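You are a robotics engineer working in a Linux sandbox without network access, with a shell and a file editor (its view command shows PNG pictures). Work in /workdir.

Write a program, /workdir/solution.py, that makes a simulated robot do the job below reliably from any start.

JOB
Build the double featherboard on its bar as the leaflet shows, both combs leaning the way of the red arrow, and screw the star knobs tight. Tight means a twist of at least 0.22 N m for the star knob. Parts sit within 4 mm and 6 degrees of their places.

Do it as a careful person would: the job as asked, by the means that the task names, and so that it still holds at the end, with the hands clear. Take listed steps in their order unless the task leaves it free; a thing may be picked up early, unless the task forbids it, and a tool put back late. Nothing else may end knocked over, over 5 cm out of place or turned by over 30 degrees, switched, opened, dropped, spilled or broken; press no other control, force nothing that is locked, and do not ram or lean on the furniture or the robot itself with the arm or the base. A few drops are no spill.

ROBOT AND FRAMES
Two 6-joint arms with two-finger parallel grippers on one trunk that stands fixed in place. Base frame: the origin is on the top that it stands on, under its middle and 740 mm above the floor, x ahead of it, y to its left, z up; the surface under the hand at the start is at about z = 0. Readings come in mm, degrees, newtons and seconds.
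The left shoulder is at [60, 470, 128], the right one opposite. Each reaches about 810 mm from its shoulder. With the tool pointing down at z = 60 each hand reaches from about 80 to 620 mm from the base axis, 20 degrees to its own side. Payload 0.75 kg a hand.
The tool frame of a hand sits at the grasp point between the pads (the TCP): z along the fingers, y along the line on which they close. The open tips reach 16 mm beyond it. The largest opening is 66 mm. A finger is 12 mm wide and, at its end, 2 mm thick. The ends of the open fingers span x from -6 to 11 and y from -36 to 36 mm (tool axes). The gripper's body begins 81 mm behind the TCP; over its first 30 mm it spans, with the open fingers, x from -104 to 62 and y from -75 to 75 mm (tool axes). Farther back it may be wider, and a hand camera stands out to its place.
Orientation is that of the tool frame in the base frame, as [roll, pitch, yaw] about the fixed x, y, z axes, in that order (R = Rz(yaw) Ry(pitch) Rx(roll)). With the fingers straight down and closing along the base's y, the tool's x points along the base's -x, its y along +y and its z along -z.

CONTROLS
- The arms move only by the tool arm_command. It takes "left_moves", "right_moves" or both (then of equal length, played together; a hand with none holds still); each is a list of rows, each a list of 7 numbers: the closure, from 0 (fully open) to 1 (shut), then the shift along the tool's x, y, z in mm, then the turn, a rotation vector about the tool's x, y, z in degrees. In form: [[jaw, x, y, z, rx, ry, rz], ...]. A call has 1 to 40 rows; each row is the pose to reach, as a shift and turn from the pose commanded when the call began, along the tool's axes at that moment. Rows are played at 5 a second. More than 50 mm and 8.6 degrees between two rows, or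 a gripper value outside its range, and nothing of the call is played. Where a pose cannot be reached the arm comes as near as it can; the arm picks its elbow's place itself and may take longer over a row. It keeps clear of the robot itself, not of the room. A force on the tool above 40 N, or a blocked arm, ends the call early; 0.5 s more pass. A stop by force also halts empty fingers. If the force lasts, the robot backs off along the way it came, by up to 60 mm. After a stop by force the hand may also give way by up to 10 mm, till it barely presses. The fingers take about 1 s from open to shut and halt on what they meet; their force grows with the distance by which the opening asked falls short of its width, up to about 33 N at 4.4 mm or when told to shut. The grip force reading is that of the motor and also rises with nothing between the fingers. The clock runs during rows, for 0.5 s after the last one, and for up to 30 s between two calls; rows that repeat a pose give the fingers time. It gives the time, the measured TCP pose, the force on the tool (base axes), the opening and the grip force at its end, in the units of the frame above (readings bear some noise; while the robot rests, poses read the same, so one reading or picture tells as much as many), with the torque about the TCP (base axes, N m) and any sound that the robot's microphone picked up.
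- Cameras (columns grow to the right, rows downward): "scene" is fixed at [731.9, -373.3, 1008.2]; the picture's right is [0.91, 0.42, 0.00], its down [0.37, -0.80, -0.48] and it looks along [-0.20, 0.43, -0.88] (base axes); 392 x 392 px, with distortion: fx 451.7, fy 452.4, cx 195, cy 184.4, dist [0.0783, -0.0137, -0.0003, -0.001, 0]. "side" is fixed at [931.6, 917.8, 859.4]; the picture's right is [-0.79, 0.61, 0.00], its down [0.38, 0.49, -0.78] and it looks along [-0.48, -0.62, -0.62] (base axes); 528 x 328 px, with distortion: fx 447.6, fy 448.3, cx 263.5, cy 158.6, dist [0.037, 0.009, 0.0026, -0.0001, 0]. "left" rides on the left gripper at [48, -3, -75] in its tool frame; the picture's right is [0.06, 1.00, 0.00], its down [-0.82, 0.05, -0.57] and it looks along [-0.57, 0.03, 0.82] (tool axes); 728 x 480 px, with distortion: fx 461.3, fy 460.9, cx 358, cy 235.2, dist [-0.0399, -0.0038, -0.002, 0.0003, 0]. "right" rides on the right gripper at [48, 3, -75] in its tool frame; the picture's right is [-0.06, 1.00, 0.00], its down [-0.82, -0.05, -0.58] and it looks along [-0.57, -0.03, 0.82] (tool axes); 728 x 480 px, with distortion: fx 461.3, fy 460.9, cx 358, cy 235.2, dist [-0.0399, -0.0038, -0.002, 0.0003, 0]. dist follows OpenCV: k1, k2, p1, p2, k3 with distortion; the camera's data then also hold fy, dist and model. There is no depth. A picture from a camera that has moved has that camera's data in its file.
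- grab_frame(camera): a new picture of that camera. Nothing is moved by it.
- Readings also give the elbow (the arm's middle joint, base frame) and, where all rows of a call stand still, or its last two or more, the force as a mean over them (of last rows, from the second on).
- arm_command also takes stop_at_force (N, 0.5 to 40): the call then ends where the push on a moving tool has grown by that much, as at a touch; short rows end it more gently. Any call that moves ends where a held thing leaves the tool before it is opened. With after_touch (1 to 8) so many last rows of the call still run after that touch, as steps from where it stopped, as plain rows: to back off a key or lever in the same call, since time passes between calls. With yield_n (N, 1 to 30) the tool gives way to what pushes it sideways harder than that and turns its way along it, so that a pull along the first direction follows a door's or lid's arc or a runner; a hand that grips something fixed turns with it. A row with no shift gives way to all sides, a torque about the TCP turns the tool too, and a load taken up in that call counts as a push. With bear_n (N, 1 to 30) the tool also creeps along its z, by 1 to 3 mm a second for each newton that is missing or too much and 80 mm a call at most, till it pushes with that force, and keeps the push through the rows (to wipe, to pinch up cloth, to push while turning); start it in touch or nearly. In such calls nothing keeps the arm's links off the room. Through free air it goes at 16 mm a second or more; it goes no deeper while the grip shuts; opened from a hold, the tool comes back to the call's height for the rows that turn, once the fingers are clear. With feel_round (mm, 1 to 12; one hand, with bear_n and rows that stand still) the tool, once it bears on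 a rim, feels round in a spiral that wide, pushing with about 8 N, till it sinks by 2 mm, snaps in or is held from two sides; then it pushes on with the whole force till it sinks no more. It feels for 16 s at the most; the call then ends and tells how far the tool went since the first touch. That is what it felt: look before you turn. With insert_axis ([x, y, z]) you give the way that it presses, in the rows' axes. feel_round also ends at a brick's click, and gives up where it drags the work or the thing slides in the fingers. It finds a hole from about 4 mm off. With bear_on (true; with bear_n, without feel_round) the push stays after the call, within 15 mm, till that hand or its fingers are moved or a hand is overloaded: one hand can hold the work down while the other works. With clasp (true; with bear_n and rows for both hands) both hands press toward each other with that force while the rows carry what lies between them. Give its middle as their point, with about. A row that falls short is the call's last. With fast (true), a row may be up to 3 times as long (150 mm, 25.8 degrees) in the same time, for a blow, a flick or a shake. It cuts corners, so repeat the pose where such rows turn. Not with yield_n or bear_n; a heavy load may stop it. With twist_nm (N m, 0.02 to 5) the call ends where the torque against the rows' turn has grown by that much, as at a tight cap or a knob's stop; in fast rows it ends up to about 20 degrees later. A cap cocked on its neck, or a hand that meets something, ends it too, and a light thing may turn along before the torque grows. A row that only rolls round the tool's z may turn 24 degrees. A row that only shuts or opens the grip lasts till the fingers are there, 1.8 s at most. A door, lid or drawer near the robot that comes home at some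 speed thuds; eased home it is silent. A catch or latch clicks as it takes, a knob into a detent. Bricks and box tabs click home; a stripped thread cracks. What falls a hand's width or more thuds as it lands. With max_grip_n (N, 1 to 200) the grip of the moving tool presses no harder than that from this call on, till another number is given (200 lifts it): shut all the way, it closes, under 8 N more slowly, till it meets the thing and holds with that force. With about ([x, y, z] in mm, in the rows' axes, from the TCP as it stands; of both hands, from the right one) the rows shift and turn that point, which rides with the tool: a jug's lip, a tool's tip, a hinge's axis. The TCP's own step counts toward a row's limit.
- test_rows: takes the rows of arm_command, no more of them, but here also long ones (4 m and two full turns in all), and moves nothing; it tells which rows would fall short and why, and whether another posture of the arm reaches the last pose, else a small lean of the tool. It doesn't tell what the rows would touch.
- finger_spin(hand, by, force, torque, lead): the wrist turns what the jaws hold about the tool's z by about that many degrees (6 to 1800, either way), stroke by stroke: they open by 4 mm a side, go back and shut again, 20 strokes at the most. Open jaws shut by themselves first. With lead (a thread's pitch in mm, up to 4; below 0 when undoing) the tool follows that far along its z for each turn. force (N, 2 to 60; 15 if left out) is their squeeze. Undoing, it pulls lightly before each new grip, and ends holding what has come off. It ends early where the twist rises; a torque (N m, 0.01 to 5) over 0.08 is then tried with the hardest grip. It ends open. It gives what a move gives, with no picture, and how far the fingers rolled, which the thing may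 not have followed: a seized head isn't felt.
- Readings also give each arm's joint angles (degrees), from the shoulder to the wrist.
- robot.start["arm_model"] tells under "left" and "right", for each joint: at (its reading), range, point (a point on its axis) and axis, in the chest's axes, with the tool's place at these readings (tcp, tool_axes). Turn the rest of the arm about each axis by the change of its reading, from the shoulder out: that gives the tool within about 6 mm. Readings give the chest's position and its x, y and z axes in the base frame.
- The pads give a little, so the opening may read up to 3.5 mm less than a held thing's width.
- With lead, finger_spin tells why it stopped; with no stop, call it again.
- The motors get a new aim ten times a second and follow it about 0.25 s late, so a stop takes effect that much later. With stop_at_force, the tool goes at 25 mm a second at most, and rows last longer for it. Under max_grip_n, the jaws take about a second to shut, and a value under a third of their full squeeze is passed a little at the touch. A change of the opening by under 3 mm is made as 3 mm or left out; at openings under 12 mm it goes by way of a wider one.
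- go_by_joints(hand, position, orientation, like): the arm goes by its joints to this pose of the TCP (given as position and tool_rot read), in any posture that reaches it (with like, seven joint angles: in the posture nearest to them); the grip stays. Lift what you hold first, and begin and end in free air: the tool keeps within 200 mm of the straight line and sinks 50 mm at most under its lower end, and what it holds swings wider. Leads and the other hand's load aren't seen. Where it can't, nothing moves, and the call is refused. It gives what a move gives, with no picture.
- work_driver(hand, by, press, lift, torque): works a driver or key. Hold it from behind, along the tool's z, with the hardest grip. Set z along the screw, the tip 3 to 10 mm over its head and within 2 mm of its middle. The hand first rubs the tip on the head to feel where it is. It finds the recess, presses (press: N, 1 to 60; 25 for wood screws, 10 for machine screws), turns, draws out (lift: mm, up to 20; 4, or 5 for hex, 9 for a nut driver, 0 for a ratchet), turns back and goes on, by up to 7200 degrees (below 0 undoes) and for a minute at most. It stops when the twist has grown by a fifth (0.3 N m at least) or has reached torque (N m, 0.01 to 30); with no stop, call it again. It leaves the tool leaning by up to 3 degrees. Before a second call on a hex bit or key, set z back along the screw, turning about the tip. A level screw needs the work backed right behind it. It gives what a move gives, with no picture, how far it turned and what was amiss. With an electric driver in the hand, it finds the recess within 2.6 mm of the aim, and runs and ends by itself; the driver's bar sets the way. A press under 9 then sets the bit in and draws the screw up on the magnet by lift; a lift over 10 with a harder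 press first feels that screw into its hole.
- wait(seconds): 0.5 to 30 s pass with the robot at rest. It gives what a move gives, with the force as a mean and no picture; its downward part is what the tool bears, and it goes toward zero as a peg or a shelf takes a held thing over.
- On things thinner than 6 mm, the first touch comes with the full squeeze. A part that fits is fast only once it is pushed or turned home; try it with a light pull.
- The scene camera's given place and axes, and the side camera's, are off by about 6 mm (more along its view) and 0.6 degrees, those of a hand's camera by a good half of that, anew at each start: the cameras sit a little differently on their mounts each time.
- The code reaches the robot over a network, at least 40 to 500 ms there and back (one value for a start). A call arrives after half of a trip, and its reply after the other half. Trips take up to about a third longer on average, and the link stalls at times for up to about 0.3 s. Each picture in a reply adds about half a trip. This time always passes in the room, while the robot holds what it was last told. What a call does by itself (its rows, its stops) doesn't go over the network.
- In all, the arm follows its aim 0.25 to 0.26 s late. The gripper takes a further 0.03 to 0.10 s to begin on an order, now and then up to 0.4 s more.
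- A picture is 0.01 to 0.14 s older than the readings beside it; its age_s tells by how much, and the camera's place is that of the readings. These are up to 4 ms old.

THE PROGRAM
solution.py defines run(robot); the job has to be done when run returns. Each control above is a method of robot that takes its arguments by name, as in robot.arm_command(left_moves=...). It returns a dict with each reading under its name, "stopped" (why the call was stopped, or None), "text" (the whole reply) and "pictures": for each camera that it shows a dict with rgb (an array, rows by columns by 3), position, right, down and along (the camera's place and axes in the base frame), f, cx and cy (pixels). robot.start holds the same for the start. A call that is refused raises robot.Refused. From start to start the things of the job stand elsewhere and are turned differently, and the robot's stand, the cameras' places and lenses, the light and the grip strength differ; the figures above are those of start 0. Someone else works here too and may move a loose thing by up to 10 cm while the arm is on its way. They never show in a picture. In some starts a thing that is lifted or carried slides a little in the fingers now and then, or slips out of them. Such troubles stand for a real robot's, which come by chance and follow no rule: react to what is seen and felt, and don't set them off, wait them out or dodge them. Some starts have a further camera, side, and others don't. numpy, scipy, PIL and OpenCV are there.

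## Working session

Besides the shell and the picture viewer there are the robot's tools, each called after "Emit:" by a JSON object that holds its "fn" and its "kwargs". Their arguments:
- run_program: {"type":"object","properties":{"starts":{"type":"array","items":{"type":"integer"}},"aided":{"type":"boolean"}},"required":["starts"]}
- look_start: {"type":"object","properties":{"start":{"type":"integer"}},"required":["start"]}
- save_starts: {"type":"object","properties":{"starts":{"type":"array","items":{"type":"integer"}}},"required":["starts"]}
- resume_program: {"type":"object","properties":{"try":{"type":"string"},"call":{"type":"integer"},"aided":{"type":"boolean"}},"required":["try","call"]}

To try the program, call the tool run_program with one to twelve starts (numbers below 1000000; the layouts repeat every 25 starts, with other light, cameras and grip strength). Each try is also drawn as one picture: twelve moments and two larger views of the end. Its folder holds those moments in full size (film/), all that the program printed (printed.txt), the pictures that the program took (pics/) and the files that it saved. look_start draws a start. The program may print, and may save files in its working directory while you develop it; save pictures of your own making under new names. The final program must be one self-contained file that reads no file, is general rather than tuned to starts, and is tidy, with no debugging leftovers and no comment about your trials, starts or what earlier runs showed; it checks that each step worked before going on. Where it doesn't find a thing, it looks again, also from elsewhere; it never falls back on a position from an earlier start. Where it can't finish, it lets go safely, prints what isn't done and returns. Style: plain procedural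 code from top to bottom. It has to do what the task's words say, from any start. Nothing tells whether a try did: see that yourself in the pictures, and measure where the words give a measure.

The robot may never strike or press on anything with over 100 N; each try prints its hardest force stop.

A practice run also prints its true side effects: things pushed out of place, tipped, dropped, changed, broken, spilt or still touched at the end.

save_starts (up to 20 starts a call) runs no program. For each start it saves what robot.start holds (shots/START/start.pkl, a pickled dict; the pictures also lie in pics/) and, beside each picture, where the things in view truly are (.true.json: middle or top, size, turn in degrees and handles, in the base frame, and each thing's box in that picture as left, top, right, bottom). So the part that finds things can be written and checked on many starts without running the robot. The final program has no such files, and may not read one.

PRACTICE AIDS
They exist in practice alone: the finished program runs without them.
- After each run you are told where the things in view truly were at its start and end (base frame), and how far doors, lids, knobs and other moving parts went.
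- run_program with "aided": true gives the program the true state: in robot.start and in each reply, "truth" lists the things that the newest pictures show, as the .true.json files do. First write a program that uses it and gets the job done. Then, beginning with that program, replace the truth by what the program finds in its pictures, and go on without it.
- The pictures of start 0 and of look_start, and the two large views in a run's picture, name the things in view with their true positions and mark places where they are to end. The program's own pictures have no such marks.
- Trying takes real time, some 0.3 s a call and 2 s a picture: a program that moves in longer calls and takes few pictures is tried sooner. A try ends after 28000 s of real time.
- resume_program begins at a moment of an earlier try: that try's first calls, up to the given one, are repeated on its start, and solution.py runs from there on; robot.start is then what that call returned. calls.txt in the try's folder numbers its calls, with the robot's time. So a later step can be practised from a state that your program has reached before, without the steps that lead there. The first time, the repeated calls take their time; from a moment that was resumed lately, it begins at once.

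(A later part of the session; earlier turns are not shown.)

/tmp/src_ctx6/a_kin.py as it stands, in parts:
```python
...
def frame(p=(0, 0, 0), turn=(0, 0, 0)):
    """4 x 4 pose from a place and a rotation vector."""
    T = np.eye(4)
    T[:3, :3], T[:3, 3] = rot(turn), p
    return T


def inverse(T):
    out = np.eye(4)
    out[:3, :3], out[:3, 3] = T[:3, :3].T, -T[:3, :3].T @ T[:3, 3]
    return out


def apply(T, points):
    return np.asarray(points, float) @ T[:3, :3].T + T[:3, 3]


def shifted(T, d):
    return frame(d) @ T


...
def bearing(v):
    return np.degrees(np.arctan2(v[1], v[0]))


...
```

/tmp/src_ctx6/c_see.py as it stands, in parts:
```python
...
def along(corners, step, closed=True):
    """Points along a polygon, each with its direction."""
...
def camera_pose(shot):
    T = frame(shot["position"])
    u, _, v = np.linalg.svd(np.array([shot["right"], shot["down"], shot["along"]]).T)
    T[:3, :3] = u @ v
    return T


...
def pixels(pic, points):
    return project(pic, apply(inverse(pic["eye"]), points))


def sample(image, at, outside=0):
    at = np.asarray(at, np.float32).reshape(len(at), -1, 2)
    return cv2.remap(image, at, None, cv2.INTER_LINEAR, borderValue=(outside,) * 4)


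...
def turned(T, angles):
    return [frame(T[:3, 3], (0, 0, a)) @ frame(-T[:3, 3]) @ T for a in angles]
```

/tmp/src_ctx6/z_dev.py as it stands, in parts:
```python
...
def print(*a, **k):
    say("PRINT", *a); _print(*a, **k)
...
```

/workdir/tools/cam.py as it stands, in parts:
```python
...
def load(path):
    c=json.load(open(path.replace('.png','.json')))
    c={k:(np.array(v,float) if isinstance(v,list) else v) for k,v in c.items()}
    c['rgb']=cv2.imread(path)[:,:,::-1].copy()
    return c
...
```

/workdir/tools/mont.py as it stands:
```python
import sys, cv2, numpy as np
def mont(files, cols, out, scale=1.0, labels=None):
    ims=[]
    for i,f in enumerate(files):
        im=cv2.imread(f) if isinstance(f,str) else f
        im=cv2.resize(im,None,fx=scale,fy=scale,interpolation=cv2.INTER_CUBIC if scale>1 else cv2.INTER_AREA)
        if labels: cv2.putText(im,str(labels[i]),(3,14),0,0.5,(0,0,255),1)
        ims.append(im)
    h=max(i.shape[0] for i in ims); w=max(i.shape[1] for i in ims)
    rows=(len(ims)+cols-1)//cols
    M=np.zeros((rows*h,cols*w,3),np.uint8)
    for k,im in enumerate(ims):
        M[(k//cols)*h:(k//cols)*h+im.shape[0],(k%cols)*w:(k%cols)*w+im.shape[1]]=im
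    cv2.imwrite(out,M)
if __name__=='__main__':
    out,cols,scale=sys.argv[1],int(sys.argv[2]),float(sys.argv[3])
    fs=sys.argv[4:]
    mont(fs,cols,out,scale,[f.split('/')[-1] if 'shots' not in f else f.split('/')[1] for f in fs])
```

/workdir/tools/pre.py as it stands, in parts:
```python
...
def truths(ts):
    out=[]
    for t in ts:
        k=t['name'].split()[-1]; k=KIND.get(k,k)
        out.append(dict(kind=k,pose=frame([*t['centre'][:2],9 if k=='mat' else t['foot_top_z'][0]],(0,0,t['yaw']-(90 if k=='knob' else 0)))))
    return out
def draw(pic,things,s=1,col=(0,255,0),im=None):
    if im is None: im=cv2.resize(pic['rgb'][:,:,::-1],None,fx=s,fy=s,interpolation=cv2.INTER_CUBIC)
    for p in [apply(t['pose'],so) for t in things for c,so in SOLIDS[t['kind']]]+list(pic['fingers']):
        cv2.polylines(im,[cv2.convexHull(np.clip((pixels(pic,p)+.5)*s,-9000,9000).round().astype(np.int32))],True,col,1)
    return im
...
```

```bash
cd /workdir; awk '/PLAN knob/{f=1} f' runs/034_start115/log.txt | grep -v "look [lr]\|stroke z\|  shut" | cut -c1-200 | head -90
```

```text
 705.3 #391 PLAN knob right lean 45 cost 4.78 at [ 694.51 -132.32    8.77] to [-45.   0.  74.] 
 749.7 #408   close_in miss [0.06 0.34 0.34] offset [ 0.42 -1.1  -2.45] [-4.3 -3.1  0.1]
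 754.9 #412   load [-1.89  2.23  1.77  0.14  0.55  2.18] ['f0.70', 'f0.76'] 39 f0.79 w 35.5 in bar [ -77.87 -195.45   18.26] tilt [-0.25  1.26] truth [703.0, -131.0, 38.0] yaw 41.0 tilt 0 z [27.0, 49.
 766.4 #416   load [ 0.7  -0.32 -0.05 -0.28 -0.44  0.53] ['f0.86'] 1 f0.86 w 35.5 in bar [-45.39  -2.46 109.17] tilt [-0.11 -0.77] truth [510.0, -98.0, 129.0] yaw 63.0 tilt 1 z [117.0, 140.0]
 771.5 #421   load [ 0.04 -0.    0.07 -0.19 -0.09 -0.17] ['f0.83'] 1 f0.83 w 35.5 in bar [-43.98   0.91  96.43] tilt [ 0.28 -0.5 ] truth [506.0, -97.0, 116.0] yaw 63.0 tilt 1 z [105.0, 128.0]
 771.5 #421   tip [-1.38  0.34  0.  ] 2 f0.92
 787.5 #432   load [ 0.08 -0.15 -0.17 -0.21  0.61  1.24] ['f0.86'] 1 f0.86 w 35.2 in bar [-45.44   1.6   74.36] tilt [-0.02 -0.4 ] truth [505.0, -99.0, 94.0] yaw 64.0 tilt 0 z [83.0, 105.0]
 787.5 #432   studs [-3.98 -1.82 -2.82] [-0.3 -0.4  5.6] [-1.  -0.5  3.5] [-1.2 -1.7 -0.2] [ 1.3 -1.6 -0.3] [ 1.7 -1.8 -0.4] [ 0.9 -0.8 -0.4] [-0.2  1.7 -5.9] [ 2.7  1.7 -0.4]
 788.9 #433   down [-0.46  1.59  0.44] [3.5 2.1 0.5]
 794.4 #438 FITTED knob [-44.78  -0.36  74.29] -44.0 truth [505.0, -99.0, 94.0] yaw 63.0 tilt 0 z [83.0, 105.0]
 794.4 #438 STROKES ('right', 20, np.float64(4.380524386788721), 72)
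 817.6 #454   close_in miss [-0.61  0.29 -0.46] offset [-1.12  0.62 -1.32] [-0.4  0.2  2.4]
 907.8 #502   close_in miss [-0.22  0.12 -0.21] offset [-0.25  1.45  0.07] [-3.  -1.8 -1.2]
 997.6 #550   close_in miss [ 0.09 -0.18 -0.46] offset [-0.82  1.57  0.43] [-2.8 -2.1 -0.3]
1087.8 #598   close_in miss [-0.26 -0.08 -0.75] offset [-1.54  0.95 -0.24] [0.4 0.3 1. ]
1171.8 #654 TIGHT [-44.28  -0.26  66.89] truth [506.0, -99.0, 86.0] yaw 33.0 tilt 0 z [75.0, 97.0]
1171.8 #654 PLAN knob left lean 35 cost 2.76 at [540.11 282.37   8.94] to [45. -0. 74.] 
1195.7 #659   visit knob [540.1  282.37   8.94]
1203.1 #662   visited True [628.45 294.1    8.83] truth [639.0, 292.0, 20.0] yaw -107.0 tilt 0 z [9.0, 31.0] [['load'], ['kn', 'c+', 'f0.88', 'u33546']]
1203.1 #662 PLAN knob left lean 35 cost 1.93 at [628.45 294.1    8.83] to [45. -0. 74.] 
1222.9 #677   close_in miss [ 0.3  -0.49  0.05] offset [-0.57  0.99 -2.71] [-2.8  0.6  1. ]
1228.1 #681 PRINT Trouble: a knob has left the fingers
1233.0 #684   visit knob [493.44 -11.38  82.96]
1336.8 #707   visited False [493.44 -11.38  82.96] truth [506.0, -99.0, 86.0] yaw 33.0 tilt 0 z [75.0, 97.0] [['load']]
1336.8 #707 NOTFITTED knob [-44.09  -0.57  66.33] -75.0 truth [506.0, -99.0, 86.0] yaw 33.0 tilt 0 z [75.0, 97.0]
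1353.9 #710   add_from knob (array([615., 288.,   9.]), 50)
1353.9 #710   visit knob [595.9  282.77   9.  ]
1385.1 #720   visited False [595.9  282.77   9.  ] truth [636.0, 294.0, 22.0] yaw -114.0 tilt 41 z [-2.0, 47.0] [['load'], ['kn', 'c+', 'f0.32', 'X']]
1394.2 #722   add_from knob (array([620., 295.,   9.]), 35)
1394.2 #722   visit knob [600.7  289.97   9.  ]
1425.7 #732   visited False [600.7  289.97   9.  ] truth [636.0, 294.0, 22.0] yaw -114.0 tilt 41 z [-2.0, 47.0] [['load'], ['kn', 'c+', 'f0.38', 'X']]
1425.7 #732   sweep knob
1446.6 #737   add_from knob (array([ 459., -112.,    9.]), 37)
1446.6 #737   add_from knob (array([ 456., -138.,    9.]), 59)
1446.6 #737   add_from knob None
1452.7 #740   add_from knob (array([458., -27.,   9.]), 16)
1452.7 #740   add_from knob (array([459., -70.,   9.]), 47)
1452.7 #740   add_from knob (array([448., -46.,   9.]), 24)
1485.0 #746   add_from knob (array([444., -19.,   9.]), 48)
1485.0 #746   add_from knob (array([443., -61.,   9.]), 29)
1485.0 #746   add_from knob None
1490.3 #749   add_from knob (array([623., 302.,   9.]), 24)
1490.3 #749   add_from knob (array([623., 292.,   9.]), 7)
1490.3 #749   add_from knob None
1516.8 #755   add_from knob None
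1516.8 #755   add_from knob None
1516.8 #755   add_from knob None
1523.6 #758   add_from knob (array([621., 295.,   9.]), 2)
1523.6 #758   add_from knob (array([622., 299.,   9.]), 12)
1523.6 #758   add_from knob (array([622., 299.,   9.]), 17)
1557.2 #764   add_from knob (array([618., 295.,   9.]), 74)
1557.2 #764   add_from knob (array([620., 297.,   9.]), 29)
1557.2 #764   add_from knob (array([ 461., -139.,    9.]), -12)
1562.4 #767   add_from knob (array([623., 296.,   9.]), 5)
1562.4 #767   add_from knob (array([621., 297.,   9.]), -7)
1562.4 #767   add_from knob (array([621., 297.,   9.]), -7)
1562.4 #767   sweep knob
1590.2 #773   add_from knob (array([ 447., -154.,    9.]), 25)
1590.2 #773   add_from knob (array([ 446., -127.,    9.]), 26)
1590.2 #773   add_from knob None
1596.6 #776   add_from knob (array([460., -17.,   9.]), 14)
1596.6 #776   add_from knob (array([ 469., -156.,    9.]), 42)
1596.6 #776   add_from knob (array([445., -88.,   9.]), 59)
1629.2 #782   add_from knob (array([461.,   9.,   9.]), 72)
1629.2 #782   add_from knob None
1629.2 #782   add_from knob None
1634.4 #785   add_from knob (array([624., 301.,   9.]), 23)
1634.4 #785   add_from knob (array([624., 290.,   9.]), 19)
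1634.4 #785   add_from knob (array([621., 288.,   9.]), 77)
1661.0 #791   add_from knob None
1661.0 #791   add_from knob None
1661.0 #791   add_from knob None
1667.8 #794   add_from knob (array([621., 295.,   9.]), 0)
1667.8 #794   add_from knob (array([622., 299.,   9.]), 17)
1667.8 #794   add_from knob (array([622., 299.,   9.]), 17)
1701.6 #800   add_from knob (array([615., 296.,   9.]), 70)
1701.6 #800   add_from knob (array([620., 297.,   9.]), 29)
1701.6 #800   add_from knob None
1706.7 #803   add_from knob (array([621., 296.,   9.]), 5)
1706.7 #803   add_from knob (array([622., 297.,   9.]), 5)
1706.7 #803   add_from knob (array([622., 297.,   9.]), 5)
1706.7 #803 PRINT Trouble: a knob is not to be found
1706.7 #803   visit knob [493.4  -11.54  83.01]
1817.2 #826   visited False [493.4  -11.54  83.01] truth [506.0, -99.0, 86.0] yaw 33.0 tilt 0 z [75.0, 97.0] [['load']]
1817.2 #826 NOTFITTED knob [-43.98  -0.56  66.23] -74.89 truth [506.0, -99.0, 86.0] yaw 33.0 tilt 0 z [75.0, 97.0]
1834.2 #829   add_from knob (array([615., 288.,   9.]), 50)
1834.2 #829   visit knob [595.86 282.57   9.  ]
1865.7 #839   visited False [595.86 282.57   9.  ] truth [636.0, 294.0, 22.0] yaw -114.0 tilt 41 z [-2.0, 47.0] [['load'], ['kn', 'c+', 'f0.35', 'X']]
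1874.9 #841   add_from knob (array([620., 295.,   9.]), 35)
1874.9 #841   visit knob [600.66 289.77   9.  ]
```

View /workdir/runs/034_start115/film.png

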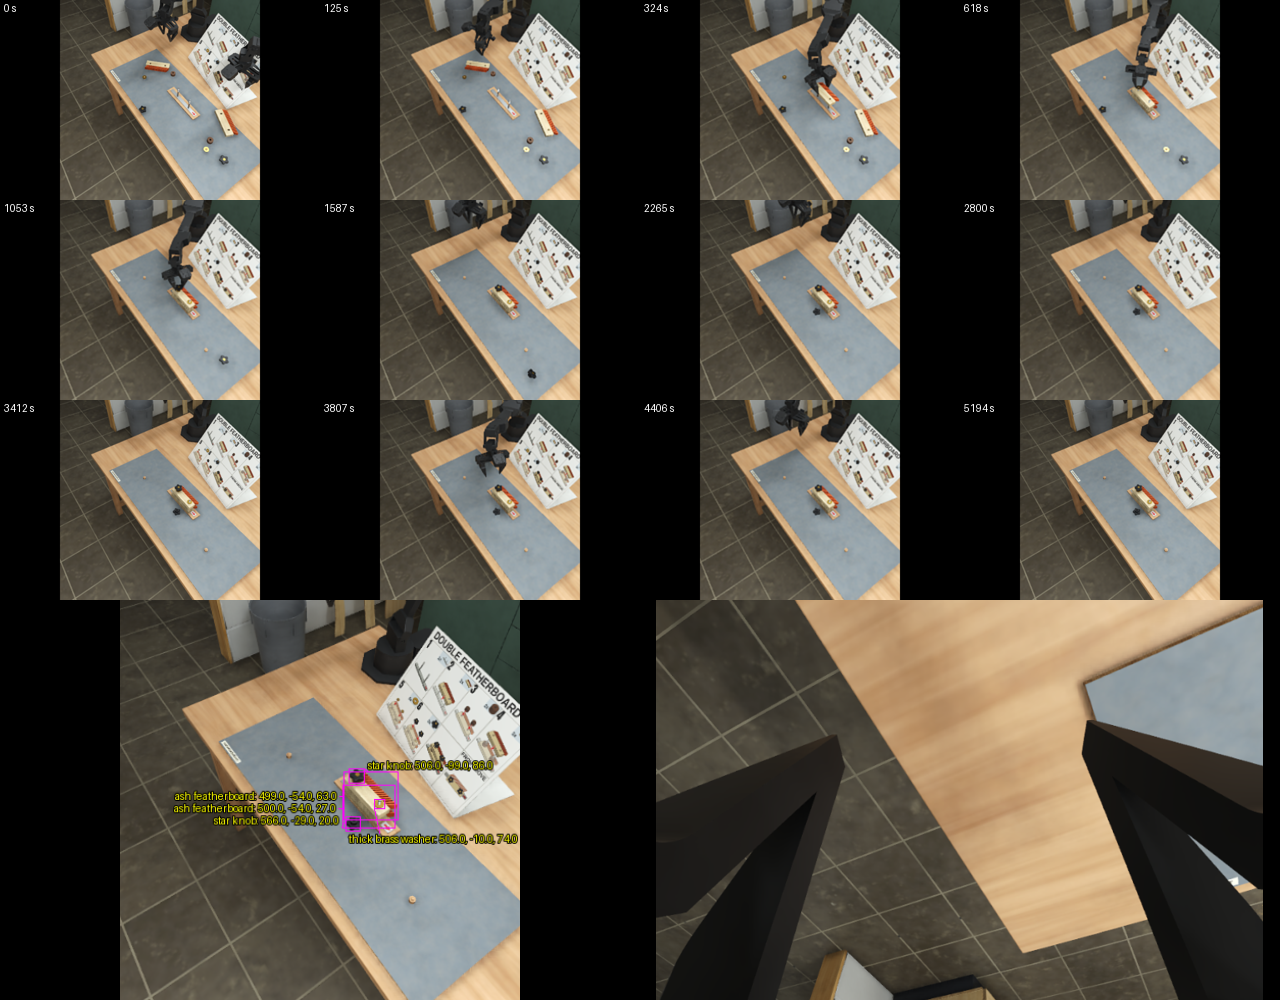

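```bash
cd /workdir; awk '$1>1874' runs/034_start115/log.txt | grep -v "look [lr]\|stroke z\|add_from" | cut -c1-230 | head -48; sed -n '/#677/,/#684/p' runs/034_start115/log.txt | cut -c1-200
```

```text
     sd [0.36 0.26 0.2  0.05 0.15 0.26 3.24 2.67 1.47 0.16 0.17 0.29 0.37 0.44 0.78 0.08 0.15 0.21]
     sd [0.36 0.19 0.12 0.04 0.12 0.25 3.15 2.67 1.44 0.12 0.15 0.29 0.39 0.41 0.75 0.08 0.15 0.21]
1874.9 #841   visit knob [600.66 289.77   9.  ]
1891.5 #845   visited True [622.86 295.81   9.03] truth [636.0, 294.0, 22.0] yaw -114.0 tilt 41 z [-2.0, 47.0] [['load']]
1891.5 #845 PLAN knob left lean 35 cost 2.2 at [622.86 295.81   9.03] to [45.  0. 74.] 
1900.8 #848   visit knob [622.97 295.79   9.02]
1921.7 #857   visited False [622.97 295.79   9.02] truth [636.0, 294.0, 22.0] yaw -114.0 tilt 41 z [-2.0, 47.0] [['load'], ['kn', 'c+', 'f0.36', 'X']]
1932.4 #860   visit knob [597.66 282.99   9.  ]
1964.1 #870   visited False [597.66 282.99   9.  ] truth [636.0, 294.0, 22.0] yaw -114.0 tilt 41 z [-2.0, 47.0] [['load'], ['kn', 'c+', 'f0.37', 'X']]
1973.5 #872   visit knob [602.46 290.19   9.  ]
1990.3 #876   visited True [622.3  296.03   9.02] truth [636.0, 294.0, 22.0] yaw -114.0 tilt 41 z [-2.0, 47.0] [['load']]
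1990.3 #876 PLAN knob left lean 35 cost 2.2 at [622.3  296.03   9.02] to [45.  0. 74.] 
1999.5 #879   visit knob [622.33 296.02   9.02]
2007.3 #882   visited True [622.15 295.91   9.04] truth [636.0, 294.0, 22.0] yaw -114.0 tilt 41 z [-2.0, 47.0] [['load']]
2025.9 #894   close_in miss [0.13 0.25 0.7 ] offset [-0.33  0.59 -1.97] [-2.5  0.1  0.9]
2027.8 #895   shut 36.8 33.1 [-1.9  1.1 -0.8]
2030.9 #898   load [0. 0. 0. 0. 0. 0.] ['f0.18', 'f0.27'] 39 f0.33 w 36.8 in bar [ 352.5  -129.15   19.3 ] tilt [0.11 0.54] truth [635.0, 295.0, 42.0] yaw -114.0 tilt 40 z [18.0, 66.0]
2040.5 #902   load [0. 0. 0. 0. 0. 0.] ['f0.20', 'f0.27'] 39 f0.27 w 36.8 in bar [ 43.68  -1.33 115.29] tilt [-0.38 -0.51] truth [507.0, -14.0, 137.0] yaw -129.0 tilt 41 z [113.0, 162.0]
2045.9 #907   load [0. 0. 0. 0. 0. 0.] ['f0.22', 'f0.28'] 39 f0.29 w 36.8 in bar [44.45 -0.05 96.24] tilt [-0.33 -0.16] truth [505.0, -13.0, 119.0] yaw -129.0 tilt 41 z [94.0, 143.0]
2045.9 #907   tip [ 0.27 -0.16 -0.  ] 6 f0.85
2055.7 #916   load [0. 0. 0. 0. 0. 0.] ['f0.22', 'f0.21'] 39 f0.28 w 36.8 in bar [44.75 -0.87 76.2 ] tilt [-0.46 -0.57] truth [507.0, -11.0, 98.0] yaw -128.0 tilt 41 z [74.0, 123.0]
2055.7 #916   studs [-2.66 -0.06 -2.35] [ 0.4 -1.2  6.9] [ 0.  -1.   5.6] [ 1.  -0.8  0.1] [ 0.4 -1.8 -1.8] [-0.2 -1.2 -3.5] [ 1.9 -1.4  1.5]
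2057.4 #917   down [-0.12 -0.73  1.81] [-0.3 -0.5  1.6]
2063.2 #922   visit knob [493.62  -9.84  82.98]
2173.5 #945   visited False [493.62  -9.84  82.98] truth [506.0, -99.0, 86.0] yaw 33.0 tilt 0 z [75.0, 97.0] [['load']]
2173.5 #945 NOTFITTED knob [-45.71  -0.07  66.23] -74.93 truth [506.0, -99.0, 86.0] yaw 33.0 tilt 0 z [75.0, 97.0]
2173.5 #945 PRINT Trouble: a knob does not sit in its place
2173.5 #945   visit knob [493.6   -9.84  82.99]
2255.7 #965   visited False [493.6   -9.84  82.99] truth [506.0, -99.0, 86.0] yaw 33.0 tilt 0 z [75.0, 97.0] [['load']]
2255.7 #965 NOTFITTED knob [-45.7   -0.13  66.21] -74.93 truth [506.0, -99.0, 86.0] yaw 33.0 tilt 0 z [75.0, 97.0]
2273.0 #968   visit knob [548.69 -27.57   9.  ]
2368.0 #988   visited False [548.69 -27.6    9.  ] truth [566.0, -29.0, 20.0] yaw -109.0 tilt 180 z [9.0, 31.0] [['load'], ['kn', 'c+', 'f0.53', 'X']]
2387.2 #992   visit knob [546.3  -35.72   9.  ]
2484.3 #1012   visited False [546.3  -35.74   9.  ] truth [566.0, -29.0, 20.0] yaw -109.0 tilt 180 z [9.0, 31.0] [['load'], ['kn', 'c+', 'f0.53', 'X']]
2484.3 #1012   sweep knob
2571.8 #1036   visit knob [552.9  -35.47   8.95]
2656.6 #1055   visited False [552.89 -35.5    8.95] truth [566.0, -29.0, 20.0] yaw -109.0 tilt 180 z [9.0, 31.0] [['load'], ['kn', 'c+', 'f0.58', 'u141', 'X']]
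2656.6 #1055   visit knob [552.89 -35.45   8.94]
2741.1 #1074   visited False [552.9  -35.46   8.94] truth [566.0, -29.0, 20.0] yaw -109.0 tilt 180 z [9.0, 31.0] [['load'], ['kn', 'c+', 'f0.62', 'u146', 'X']]
2783.6 #1084   visit knob [551.09 -21.89   8.99]
2895.9 #1106   visited False [551.12 -21.94   8.99] truth [566.0, -29.0, 20.0] yaw -109.0 tilt 180 z [9.0, 31.0] [['load'], ['kn', 'c+', 'f0.60', 'u146', 'X']]
2895.9 #1106   sweep knob
2985.9 #1130   visit knob [553.12 -35.39   8.94]
3070.8 #1149   visited False [553.14 -35.39   8.94] truth [566.0, -29.0, 20.0] yaw -109.0 tilt 180 z [9.0, 31.0] [['load'], ['kn', 'c+', 'f0.61', 'u148', 'X']]
3070.8 #1149   visit knob [553.13 -35.38   8.94]
3155.5 #1168   visited False [553.12 -35.4    8.94] truth [566.0, -29.0, 20.0] yaw -109.0 tilt 180 z [9.0, 31.0] [['load'], ['kn', 'c+', 'f0.59', 'u146', 'X']]
3155.5 #1168   visit knob [553.16 -35.41   8.94]
3240.1 #1187   visited False [553.16 -35.43   8.94] truth [566.0, -29.0, 20.0] yaw -109.0 tilt 180 z [9.0, 31.0] [['load'], ['kn', 'c+', 'f0.57', 'u146', 'X']]
1222.9 #677   close_in miss [ 0.3  -0.49  0.05] offset [-0.57  0.99 -2.71] [-2.8  0.6  1. ]
1225.0 #678   shut 35.8 33.4 [-3.9  0.8 -0.9]
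1228.1 #681    look l 
1228.1 #681 PRINT Trouble: a knob has left the fingers
1233.0 #684   visit knob [493.44 -11.38  82.96]
```

```bash
cd /workdir; ls runs | cut -d_ -f1 | sort | uniq -c | tail -10; for f in runs/0{26,27,28,29,30,31,32,33,34}*/log.txt; do awk -v f=$(dirname $f | cut -d/ -f2) '/PLAN/{k=$4;n++} /  shut/{t=$1;c=$2} /STOPPED/||/has left the fingers/{print f, k, "plan#"n, "dt", $1-t, c, $2, substr($0,index($0,$3),60)}' $f; done
```

```text
     10 025
      1 026
      1 027
      1 028
      4 029
      1 030
     12 031
     12 032
     12 033
     12 034
029_start2 comb plan#4 dt 4.4 #337 #341 STOPPED stopped in row 4 (right hand): the held thing left t
029_start2 washer plan#8 dt 4.6 #511 #515 STOPPED stopped in row 5 (right hand): the held thing left t
031_start6 comb plan#2 dt 5.6 #96 #101 STOPPED stopped in row 1 (right hand): the held thing left t
031_start7 comb plan#5 dt 7.4 #228 #232 STOPPED stopped in row 11 (right hand): the held thing left 
031_start8 comb plan#1 dt 1.8 #90 #91 STOPPED stopped in row 5 (left hand): the held thing left th
031_start9 comb plan#1 dt 1.8 #88 #89 STOPPED stopped in row 5 (right hand): the held thing left t
032_start12 comb plan#4 dt 6.5 #223 #227 STOPPED stopped in row 10 (right hand): the held thing left 
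032_start20 comb plan#5 dt 8.7 #227 #231 STOPPED stopped in row 25 (right hand): the held thing left 
032_start21 comb plan#1 dt 5.1 #89 #93 STOPPED stopped in row 3 (left hand): the held thing left th
032_start22 comb plan#5 dt 6.8 #259 #263 STOPPED stopped in row 14 (left hand): the held thing left t
032_start24 comb plan#4 dt 2 #225 #226 STOPPED stopped in row 6 (right hand): the held thing left t
033_start101 knob plan#7 dt 5.2 #377 #381 STOPPED stopped in row 3 (left hand): the held thing left th
033_start103 comb plan#4 dt 5 #258 #262 STOPPED stopped in row 5 (right hand): the held thing left t
034_start112 comb plan#1 dt 6 #92 #96 STOPPED stopped in row 10 (left hand): the held thing left t
034_start112 comb plan#2 dt 7.7 #145 #150 STOPPED stopped in row 12 (left hand): the held thing left t
034_start114 comb plan#1 dt 6.9 #91 #96 STOPPED stopped in row 6 (left hand): the held thing left th
034_start115 knob plan#9 dt 3.1 #678 #681 PRINT Trouble: a knob has left the fingers
```

```bash
cd /workdir; for f in runs/03{1,2,3,4}*/log.txt; do grep -h "map leaflet" $f | sed 's/.*map leaflet//; s/tilt.*//' | awk -v f=$(dirname $f | cut -d/ -f2) '{gsub(/[\[\],]/," "); printf "%s dx %.0f dy %.0f dyaw %.0f | ", substr(f,10), $1-$6, $2-$7, $4-$10}'; done | fold -w 200; echo; cat tools/pre.py; cat tools/cam.py | head -40; ls shots | wc -l
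```

```text
10 dx 2 dy -6 dyaw -2 | 11 dx -1 dy -4 dyaw 2 | 12 dx 4 dy -7 dyaw 2 | 13 dx -10 dy -10 dyaw 0 | 14 dx 0 dy 6 dyaw -1 | 15 dx 251 dy -144 dyaw 79 | 16 dx 19 dy -0 dyaw 0 | 4 dx 3 dy 5 dyaw 0 | 6 dx 4 
dy 1 dyaw 0 | 7 dx 6 dy -1 dyaw 0 | 8 dx 5 dy -2 dyaw 0 | 9 dx -2 dy 1 dyaw 2 | 1 dx 21 dy -11 dyaw 0 | 12 dx 3 dy -7 dyaw 2 | 16 dx 18 dy -1 dyaw 0 | 17 dx 16 dy 1 dyaw 1 | 18 dx 28 dy 4 dyaw 1 | 19 
dx 9 dy -2 dyaw 0 | 20 dx 16 dy 9 dyaw 0 | 21 dx 35 dy -8 dyaw 1 | 22 dx -3 dy 5 dyaw -2 | 23 dx -6 dy 2 dyaw 0 | 24 dx -2 dy -8 dyaw 0 | 3 dx -10 dy 3 dyaw -1 | 100 dx 3 dy -4 dyaw 0 | 101 dx 25 dy 1
9 dyaw 2 | 102 dx 170 dy 75 dyaw 93 | 103 dx 9 dy 3 dyaw -1 | 104 dx 5 dy -10 dyaw 1 | 105 dx 5 dy -1 dyaw 2 | 106 dx 43 dy -7 dyaw 2 | 107 dx 2 dy -0 dyaw -2 | 108 dx 4 dy 2 dyaw 0 | 109 dx 10 dy 8 d
yaw 2 | 110 dx 62 dy 36 dyaw 1 | 111 dx -6 dy -4 dyaw 0 | 112 dx 26 dy -3 dyaw -1 | 113 dx 0 dy -7 dyaw -1 | 114 dx 21 dy 5 dyaw -6 | 115 dx 4 dy 4 dyaw 1 | 116 dx 6 dy 12 dyaw 1 | 117 dx 59 dy 19 dya
w -1 | 118 dx 71 dy 50 dyaw -3 | 119 dx 5 dy -7 dyaw -1 | 120 dx 3 dy -0 dyaw 0 | 121 dx -7 dy -4 dyaw 1 | 122 dx 11 dy -8 dyaw -2 | 123 dx 2 dy 4 dyaw 2 | 
import glob,pickle,time,sys
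for _f in sorted(glob.glob('/workdir/src/[a-w]_*.py')): exec(compile(open(_f).read(),_f,'exec'))
np.set_printoptions(precision=2,suppress=True,linewidth=200)
sys.path.insert(0,'/workdir/tools')
from mont import mont
DATA=['024_start3']+[f'025_start{i}' for i in range(4,14)]
KIND={'featherboard':'comb','board':'mat'}
def truths(ts):
    out=[]
    for t in ts:
        k=t['name'].split()[-1]; k=KIND.get(k,k)
        out.append(dict(kind=k,pose=frame([*t['centre'][:2],9 if k=='mat' else t['foot_top_z'][0]],(0,0,t['yaw']-(90 if k=='knob' else 0)))))
    return out
def draw(pic,things,s=1,col=(0,255,0),im=None):
    if im is None: im=cv2.resize(pic['rgb'][:,:,::-1],None,fx=s,fy=s,interpolation=cv2.INTER_CUBIC)
    for p in [apply(t['pose'],so) for t in things for c,so in SOLIDS[t['kind']]]+list(pic['fingers']):
        cv2.polylines(im,[cv2.convexHull(np.clip((pixels(pic,p)+.5)*s,-9000,9000).round().astype(np.int32))],True,col,1)
    return im
def reset(st):
    for L in (THINGS,MARKS,VIEWS): L.clear()
    DOUBT['all']=np.diag(np.tile(ERROR_SIGMA,2)**2)
    for h in HANDS:
        set_up_arm(h,st)
PER={'mat':180,'knob':72,'spacer':1e-9,'washer':1e-9}
def versus(t,tr):
    o=min([o for o in tr if o['kind']==t['kind']],key=lambda o:np.linalg.norm(o['pose'][:3,3]-t['pose'][:3,3]))
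    return np.r_[(t['pose']-o['pose'])[:3,3],wrap(bearing(t['pose'][:3,0])-bearing(o['pose'][:3,0]),PER.get(t['kind'],360))]
REC=[]
def trace():
    global seek,fit_edges,surprise,sight
    s0,f0,u0,g0=seek,fit_edges,surprise,sight
    def sight(pic,t,*a,**k):
        REC.append([t['kind'][:2]]); r=g0(pic,t,*a,**k)
        if len(REC[-1])==1: REC.pop()
        elif not r: REC[-1].append('X')
        return r
    def seek(*a,**k):
        r=s0(*a,**k); REC and REC[-1].append('r%d s%.2f'%(np.max(a[3]),r[0])); return r
    def fit_edges(*a,**k):
        r=f0(*a,**k); REC and REC[-1].append('f%.2f'%(r['share'] if r else -1)); return r
    def surprise(*a):
        r=u0(*a); REC and REC[-1].append('u%d'%r); return r
def flush():
    s=' | '.join(' '.join(r) for r in REC); REC.clear(); return s
def show_fit(pic,kind,T0,fit,heights,s=2):
    im=cv2.resize(pic['rgb'][:,:,::-1],None,fx=s,fy=s,interpolation=cv2.INTER_CUBIC); A=[]
    for T,col in ((T0,(255,0,0)),(fit['pose'] if fit else T0,(0,255,0))):
        at=clear_edges(pic,kind,T,heights)[1]; A+=list(at)
        for x,y in at: cv2.circle(im,(int((x+.5)*s),int((y+.5)*s)),1,col,-1)
    x0,y0=np.maximum((np.min(A,0)-12)*s,0).astype(int); x1,y1=((np.max(A,0)+12)*s).astype(int)
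    im=im[y0:y1,x0:x1]; k=min(1,460/max(im.shape[:2]))
    return cv2.resize(im,None,fx=k,fy=k,interpolation=cv2.INTER_AREA)
import numpy as np, cv2, json, pickle
def load(path):
    c=json.load(open(path.replace('.png','.json')))
    c={k:(np.array(v,float) if isinstance(v,list) else v) for k,v in c.items()}
    c['rgb']=cv2.imread(path)[:,:,::-1].copy()
    return c
def proj(c,P):
    P=np.asarray(P,float)
    d=P-c['position']
    z=d@c['along']; x=d@c['right']/z; y=d@c['down']/z
    k1,k2,p1,p2,k3=c['dist']; r2=x*x+y*y
    g=1+k1*r2+k2*r2*r2+k3*r2**3
    return np.stack([c['cx']+c['f']*(x*g+2*p1*x*y+p2*(r2+2*x*x)),c['cy']+c['fy']*(y*g+p1*(r2+2*y*y)+2*p2*x*y)],-1)
def rect(c,ctr,yaw,w,h,z,s):
    u,v=np.meshgrid((np.arange(int(w*s))/s-w/2),-(np.arange(int(h*s))/s-h/2))
    a=np.radians(yaw)
    P=np.stack([ctr[0]+u*np.cos(a)-v*np.sin(a),ctr[1]+u*np.sin(a)+v*np.cos(a),np.full_like(u,z)],-1)
    q=proj(c,P).astype(np.float32)
    return cv2.remap(c['rgb'],q[...,0],q[...,1],cv2.INTER_CUBIC)
def truth(i):
    th={}
    for c in ['scene','side','left','right']:
        for t in json.load(open(f'/workdir/shots/{i}/pics/000_{c}.true.json'))['things']:
            th[(t['name'],tuple(t['centre']))]=t
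    return [t for k,t in sorted(th.items())]
25
```

```bash
cd /workdir; cat > /tmp/lf0.py <<'E'
exec(open('/workdir/tools/pre.py').read())
import os
D={}
for d in sorted(glob.glob('/workdir/runs/03[1-4]*')):
    st,T=pickle.load(open(d+'/tape.pkl','rb'))
    tr=[t for t in st['truth'] if 'leaflet' in t['name']] or [t for n,a,o in T if isinstance(o,dict) for t in o.get('truth',[]) if 'leaflet' in t['name']]
    hp=[]
    for k,(n,a,o) in enumerate(T[:80]):
        if n=='grab_frame': hp.append((k+1,a['camera'],o['pictures'][a['camera']]))
    D[os.path.basename(d)]=dict(truth=tr[0],all=st['truth'],pics=hp,side=st['pictures'].get('side'),start={k:v for k,v in st.items() if k!='truth'})
    del T
pickle.dump(D,open('/tmp/leaf.pkl','wb'))
ims=[]
for n in ['031_start15','033_start102','033_start110','034_start117','034_start118','033_start106']:
    p=D[n]['pics'][0][2]; p=dict(p,rgb=cv2.imdecode(p['rgb'],1),eye=camera_pose(p),fingers=[])
    t=truths([D[n]['truth']])
    im=draw(p,t,1); ims.append(im); print(n,D[n]['truth'],D[n]['side'] is not None)
cv2.imwrite('/workdir/view/lf.png',np.vstack([np.hstack(ims[:3]),np.hstack(ims[3:])]))
print(sum(v['side'] is not None for v in D.values()),len(D))
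E
OMP_NUM_THREADS=1 timeout 500 python3 /tmp/lf0.py
```

```text
031_start15 {'name': 'featherboard leaflet', 'centre': [206.0, -86.0, 133.0], 'size': [420.0, 193.0, 265.0], 'yaw': 79.0, 'tilt': 0, 'foot_top_z': [0.0, 265.0]} True
033_start102 {'name': 'featherboard leaflet', 'centre': [174.0, 70.0, 133.0], 'size': [420.0, 193.0, 265.0], 'yaw': 92.0, 'tilt': 0, 'foot_top_z': [0.0, 265.0]} True
033_start110 {'name': 'featherboard leaflet', 'centre': [217.0, 113.0, 133.0], 'size': [420.0, 193.0, 265.0], 'yaw': 77.0, 'tilt': 0, 'foot_top_z': [0.0, 265.0]} True
034_start117 {'name': 'featherboard leaflet', 'centre': [225.0, 4.0, 133.0], 'size': [420.0, 193.0, 265.0], 'yaw': 82.0, 'tilt': 0, 'foot_top_z': [0.0, 265.0]} True
034_start118 {'name': 'featherboard leaflet', 'centre': [175.0, 95.0, 133.0], 'size': [420.0, 193.0, 265.0], 'yaw': 85.0, 'tilt': 0, 'foot_top_z': [0.0, 265.0]} True
033_start106 {'name': 'featherboard leaflet', 'centre': [186.0, -99.0, 133.0], 'size': [420.0, 193.0, 265.0], 'yaw': 95.0, 'tilt': 0, 'foot_top_z': [0.0, 265.0]} True
48 48
```

View /workdir/view/lf.png

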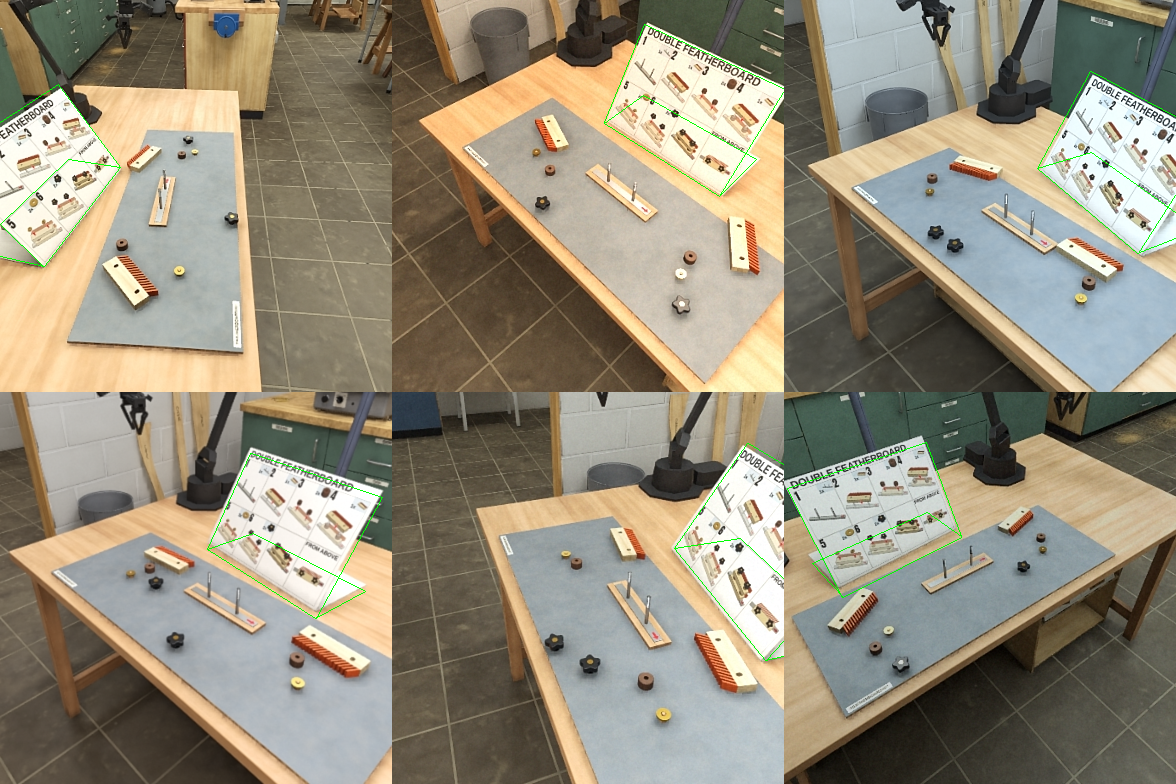

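```bash
cd /workdir; ls shots/*/pics/000_side.png | wc -l; cat > /tmp/lf1.py <<'E'
exec(open('/workdir/tools/pre.py').read())
D=pickle.load(open('/tmp/leaf.pkl','rb'))
SHEET=np.array([[-210,-95,0],[210,-95,0],[210,57,265],[-210,57,265]],float)
def rim_score(pic,poses,shifts,gap):
    edge=along(SHEET,25); normal=np.cross(SHEET[1]-SHEET[0],SHEET[3]-SHEET[0]); inward=np.cross(normal/np.linalg.norm(normal),edge[:,3:])
    out=[]
    for T in poses:
        a,b=[sample(pic['blue'],pixels(pic,apply(T,edge[:,:3]+s*inward)+shifts[:,None]),np.nan) for s in (gap,-gap)]
        out.append(np.nan_to_num(np.clip((a-b)/25,-1,1)).mean(1))
    return np.array(out)
def leaflet(pics,mat):
    T=mat@frame((0,300,-9))
    for reach,step,turn,dturn,gap in (((250,120),10,24,3,12),((20,20),2.5,4,1,5)):
        x,y=np.meshgrid(*[np.arange(-r,r+1,step) for r in reach]); shifts=np.c_[x.ravel(),y.ravel(),0*x.ravel()]@mat[:3,:3].T
        poses=turned(T,np.arange(-turn,turn+.1,dturn))
        s=sum(rim_score(p,poses,shifts,gap) for p in pics)/len(pics)
        k,j=np.unravel_index(s.argmax(),s.shape); T=shifted(poses[k],shifts[j])
    return s.max(),T
def prep(p):
    rgb=cv2.imdecode(p['rgb'],1) if p['rgb'].ndim<3 else p['rgb']
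    return dict(p,rgb=rgb,eye=camera_pose(p),blue=np.float32(cv2.morphologyEx(rgb[...,2],cv2.MORPH_CLOSE,np.ones((5,5)))))
if __name__=='__main__':
  for n,d in D.items():
    mat=[t for t in truths(d['all']) if t['kind']=='mat'][0]['pose']; tr=truths([d['truth']])[0]['pose']; o=n
    t0=time.time()
    for pics in ([prep(d['pics'][0][2])],[prep(d['side'])]):
        s,T=leaflet(pics,mat); o+=' | %.2f %4.0f %4.0f %3.0f'%(s,*(T-tr)[:2,3],bearing(T[:3,0])-bearing(tr[:3,0]))
    print(o,'%.1fs'%(time.time()-t0),(inverse(mat)@tr)[:2,3],round(bearing(tr[:3,0])))
E
OMP_NUM_THREADS=1 timeout 500 python3 /tmp/lf1.py
```

```text
25
031_start10 | 0.75  -24    7   0 | 0.72    0    5   0 0.4s [ 68. 333.] 77
031_start11 | 0.83   -9    1   0 | 0.92   -2    1   0 0.4s [-41. 336.] 85
031_start12 | 0.77   -2   -7  -0 | 0.77    1   13  -1 0.4s [-18. 321.] 96
031_start13 | 0.81   -8  -23   2 | 0.90  -16    7  -1 0.4s [ 16. 334.] 91
031_start14 | 1.00    4   18   1 | 0.73   -2  -10   0 0.5s [ 95. 311.] 86
031_start15 | 0.74    9   -9   0 | 0.78   -8    4  -1 0.4s [-31. 344.] 79
031_start16 | 0.73   10   -0   1 | 0.96  -10   15  -1 0.4s [-22. 308.] 85
031_start4 | 0.89   -6  -12  -1 | 0.94   -9   13   1 0.4s [ -8. 311.] 85
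031_start6 | 0.91   -1   14   1 | 0.58    9  -11   0 0.4s [-94. 314.] 95
031_start7 | 0.93    0  -15   0 | 0.92    5   -7  -1 0.4s [-60. 340.] 100
031_start8 | 0.97   -6   -6   0 | 0.78    2   -1   0 0.4s [-64. 302.] 85
031_start9 | 0.92   -4  -13   1 | 0.77   -8    7   1 0.4s [-67. 334.] 85
032_start1 | 0.61   21   -9  -1 | 0.78    4    1   1 0.5s [-61. 341.] 95
032_start12 | 0.77   -2   -7  -0 | 0.77    1   13  -1 0.4s [-18. 321.] 96
032_start16 | 0.73   10   -0   1 | 0.96  -10   15  -1 0.5s [-22. 308.] 85
032_start17 | 0.75    0  -16   1 | 0.66   -8    1   0 0.4s [-41. 325.] 82
032_start18 | 0.80   25  -10   0 | 0.85   -5   -5   0 0.4s [ -0. 325.] 85
032_start19 | 0.74   -4   -7  -1 | 0.95   -6    3  -1 0.4s [ -8. 344.] 83
032_start20 | 0.77   16   -2   0 | 0.89   -9   15  -1 0.4s [-80. 336.] 90
032_start21 | 0.86   16  -16   0 | 0.95    6    6   0 0.4s [-31. 338.] 99
032_start22 | 0.87   -7   12  -1 | 0.84   -4   -5   1 0.4s [-17. 318.] 82
032_start23 | 1.00  -10   -3   0 | 0.79    3   -3   0 0.4s [-42. 348.] 95
032_start24 | 0.80  -16   -1   0 | 0.85   -8    2   1 0.3s [-19. 342.] 90
032_start3 | 1.00  -34   15  -1 | 0.79  -18   -5   1 0.3s [ 15. 349.] 94
033_start100 | 0.86   -8   -7  -1 | 0.80   -2   -2   1 0.3s [ 85. 315.] 88
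033_start101 | 0.71   -6    4   0 | 0.83   -6    4  -1 0.3s [-61. 341.] 95
033_start102 | 0.91   -9    5  -1 | 0.91   -6    3   0 0.4s [-25. 326.] 92
033_start103 | 0.77   -8    3  -1 | 0.64   -8    0   1 0.5s [ 15. 349.] 94
033_start104 | 0.80    1   -2   1 | 0.75   -6   -7   1 0.4s [ -8. 311.] 85
033_start105 | 0.84  -12  -19   1 | 0.86   -4    9  -0 0.5s [109. 323.] 96
033_start106 | 0.97  -44    7  -1 | 0.43   46   24  -2 0.5s [-94. 314.] 95
033_start107 | 0.91   10    5  -2 | 0.94  -12   -2  -1 0.5s [-60. 340.] 100
033_start108 | 0.99   -6    4   1 | 0.81   -8  -11   1 0.5s [-64. 302.] 85
033_start109 | 0.87   22    2   1 | 0.90  -16    2   0 0.5s [-67. 334.] 85
033_start110 | 0.79    6   10   0 | 0.72    0    5   0 0.5s [ 68. 333.] 77
033_start111 | 0.79   -6   -1   0 | 0.95   -2    9   1 0.5s [-41. 336.] 85
034_start112 | 0.97   11    1  -1 | 0.95    1    1  -0 0.5s [-18. 321.] 96
034_start113 | 0.75   -4   -6   0 | 0.69   -8   -1   0 0.5s [ 16. 334.] 91
034_start114 | 0.68   -9    0  -1 | 0.82    1    0   1 0.5s [ 95. 311.] 86
034_start115 | 0.82   12    1   0 | 0.79    6   -1   0 0.5s [-31. 344.] 79
034_start116 | 0.70  -10    7   0 | 0.88   -2   -0   0 0.5s [-22. 308.] 85
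034_start117 | 0.87  -32  -21   1 | 0.85  -15   11   0 0.4s [-41. 325.] 82
034_start118 | 0.66   10    0  -1 | 0.86    2  -10   0 0.4s [ -0. 325.] 85
034_start119 | 0.74  -16  -17   0 | 0.66   -4    3   0 0.4s [ -8. 344.] 83
034_start120 | 0.96    1   -5   0 | 0.89    1    3   0 0.4s [-80. 336.] 90
034_start121 | 0.79  -12  -29   1 | 0.91   -4   -1   0 0.5s [-31. 338.] 99
034_start122 | 0.94   16   -0   0 | 0.87   -2   -3  -1 0.5s [-17. 318.] 82
034_start123 | 0.75    8   -0   0 | 0.88  -10   10   0 0.4s [-42. 348.] 95
```

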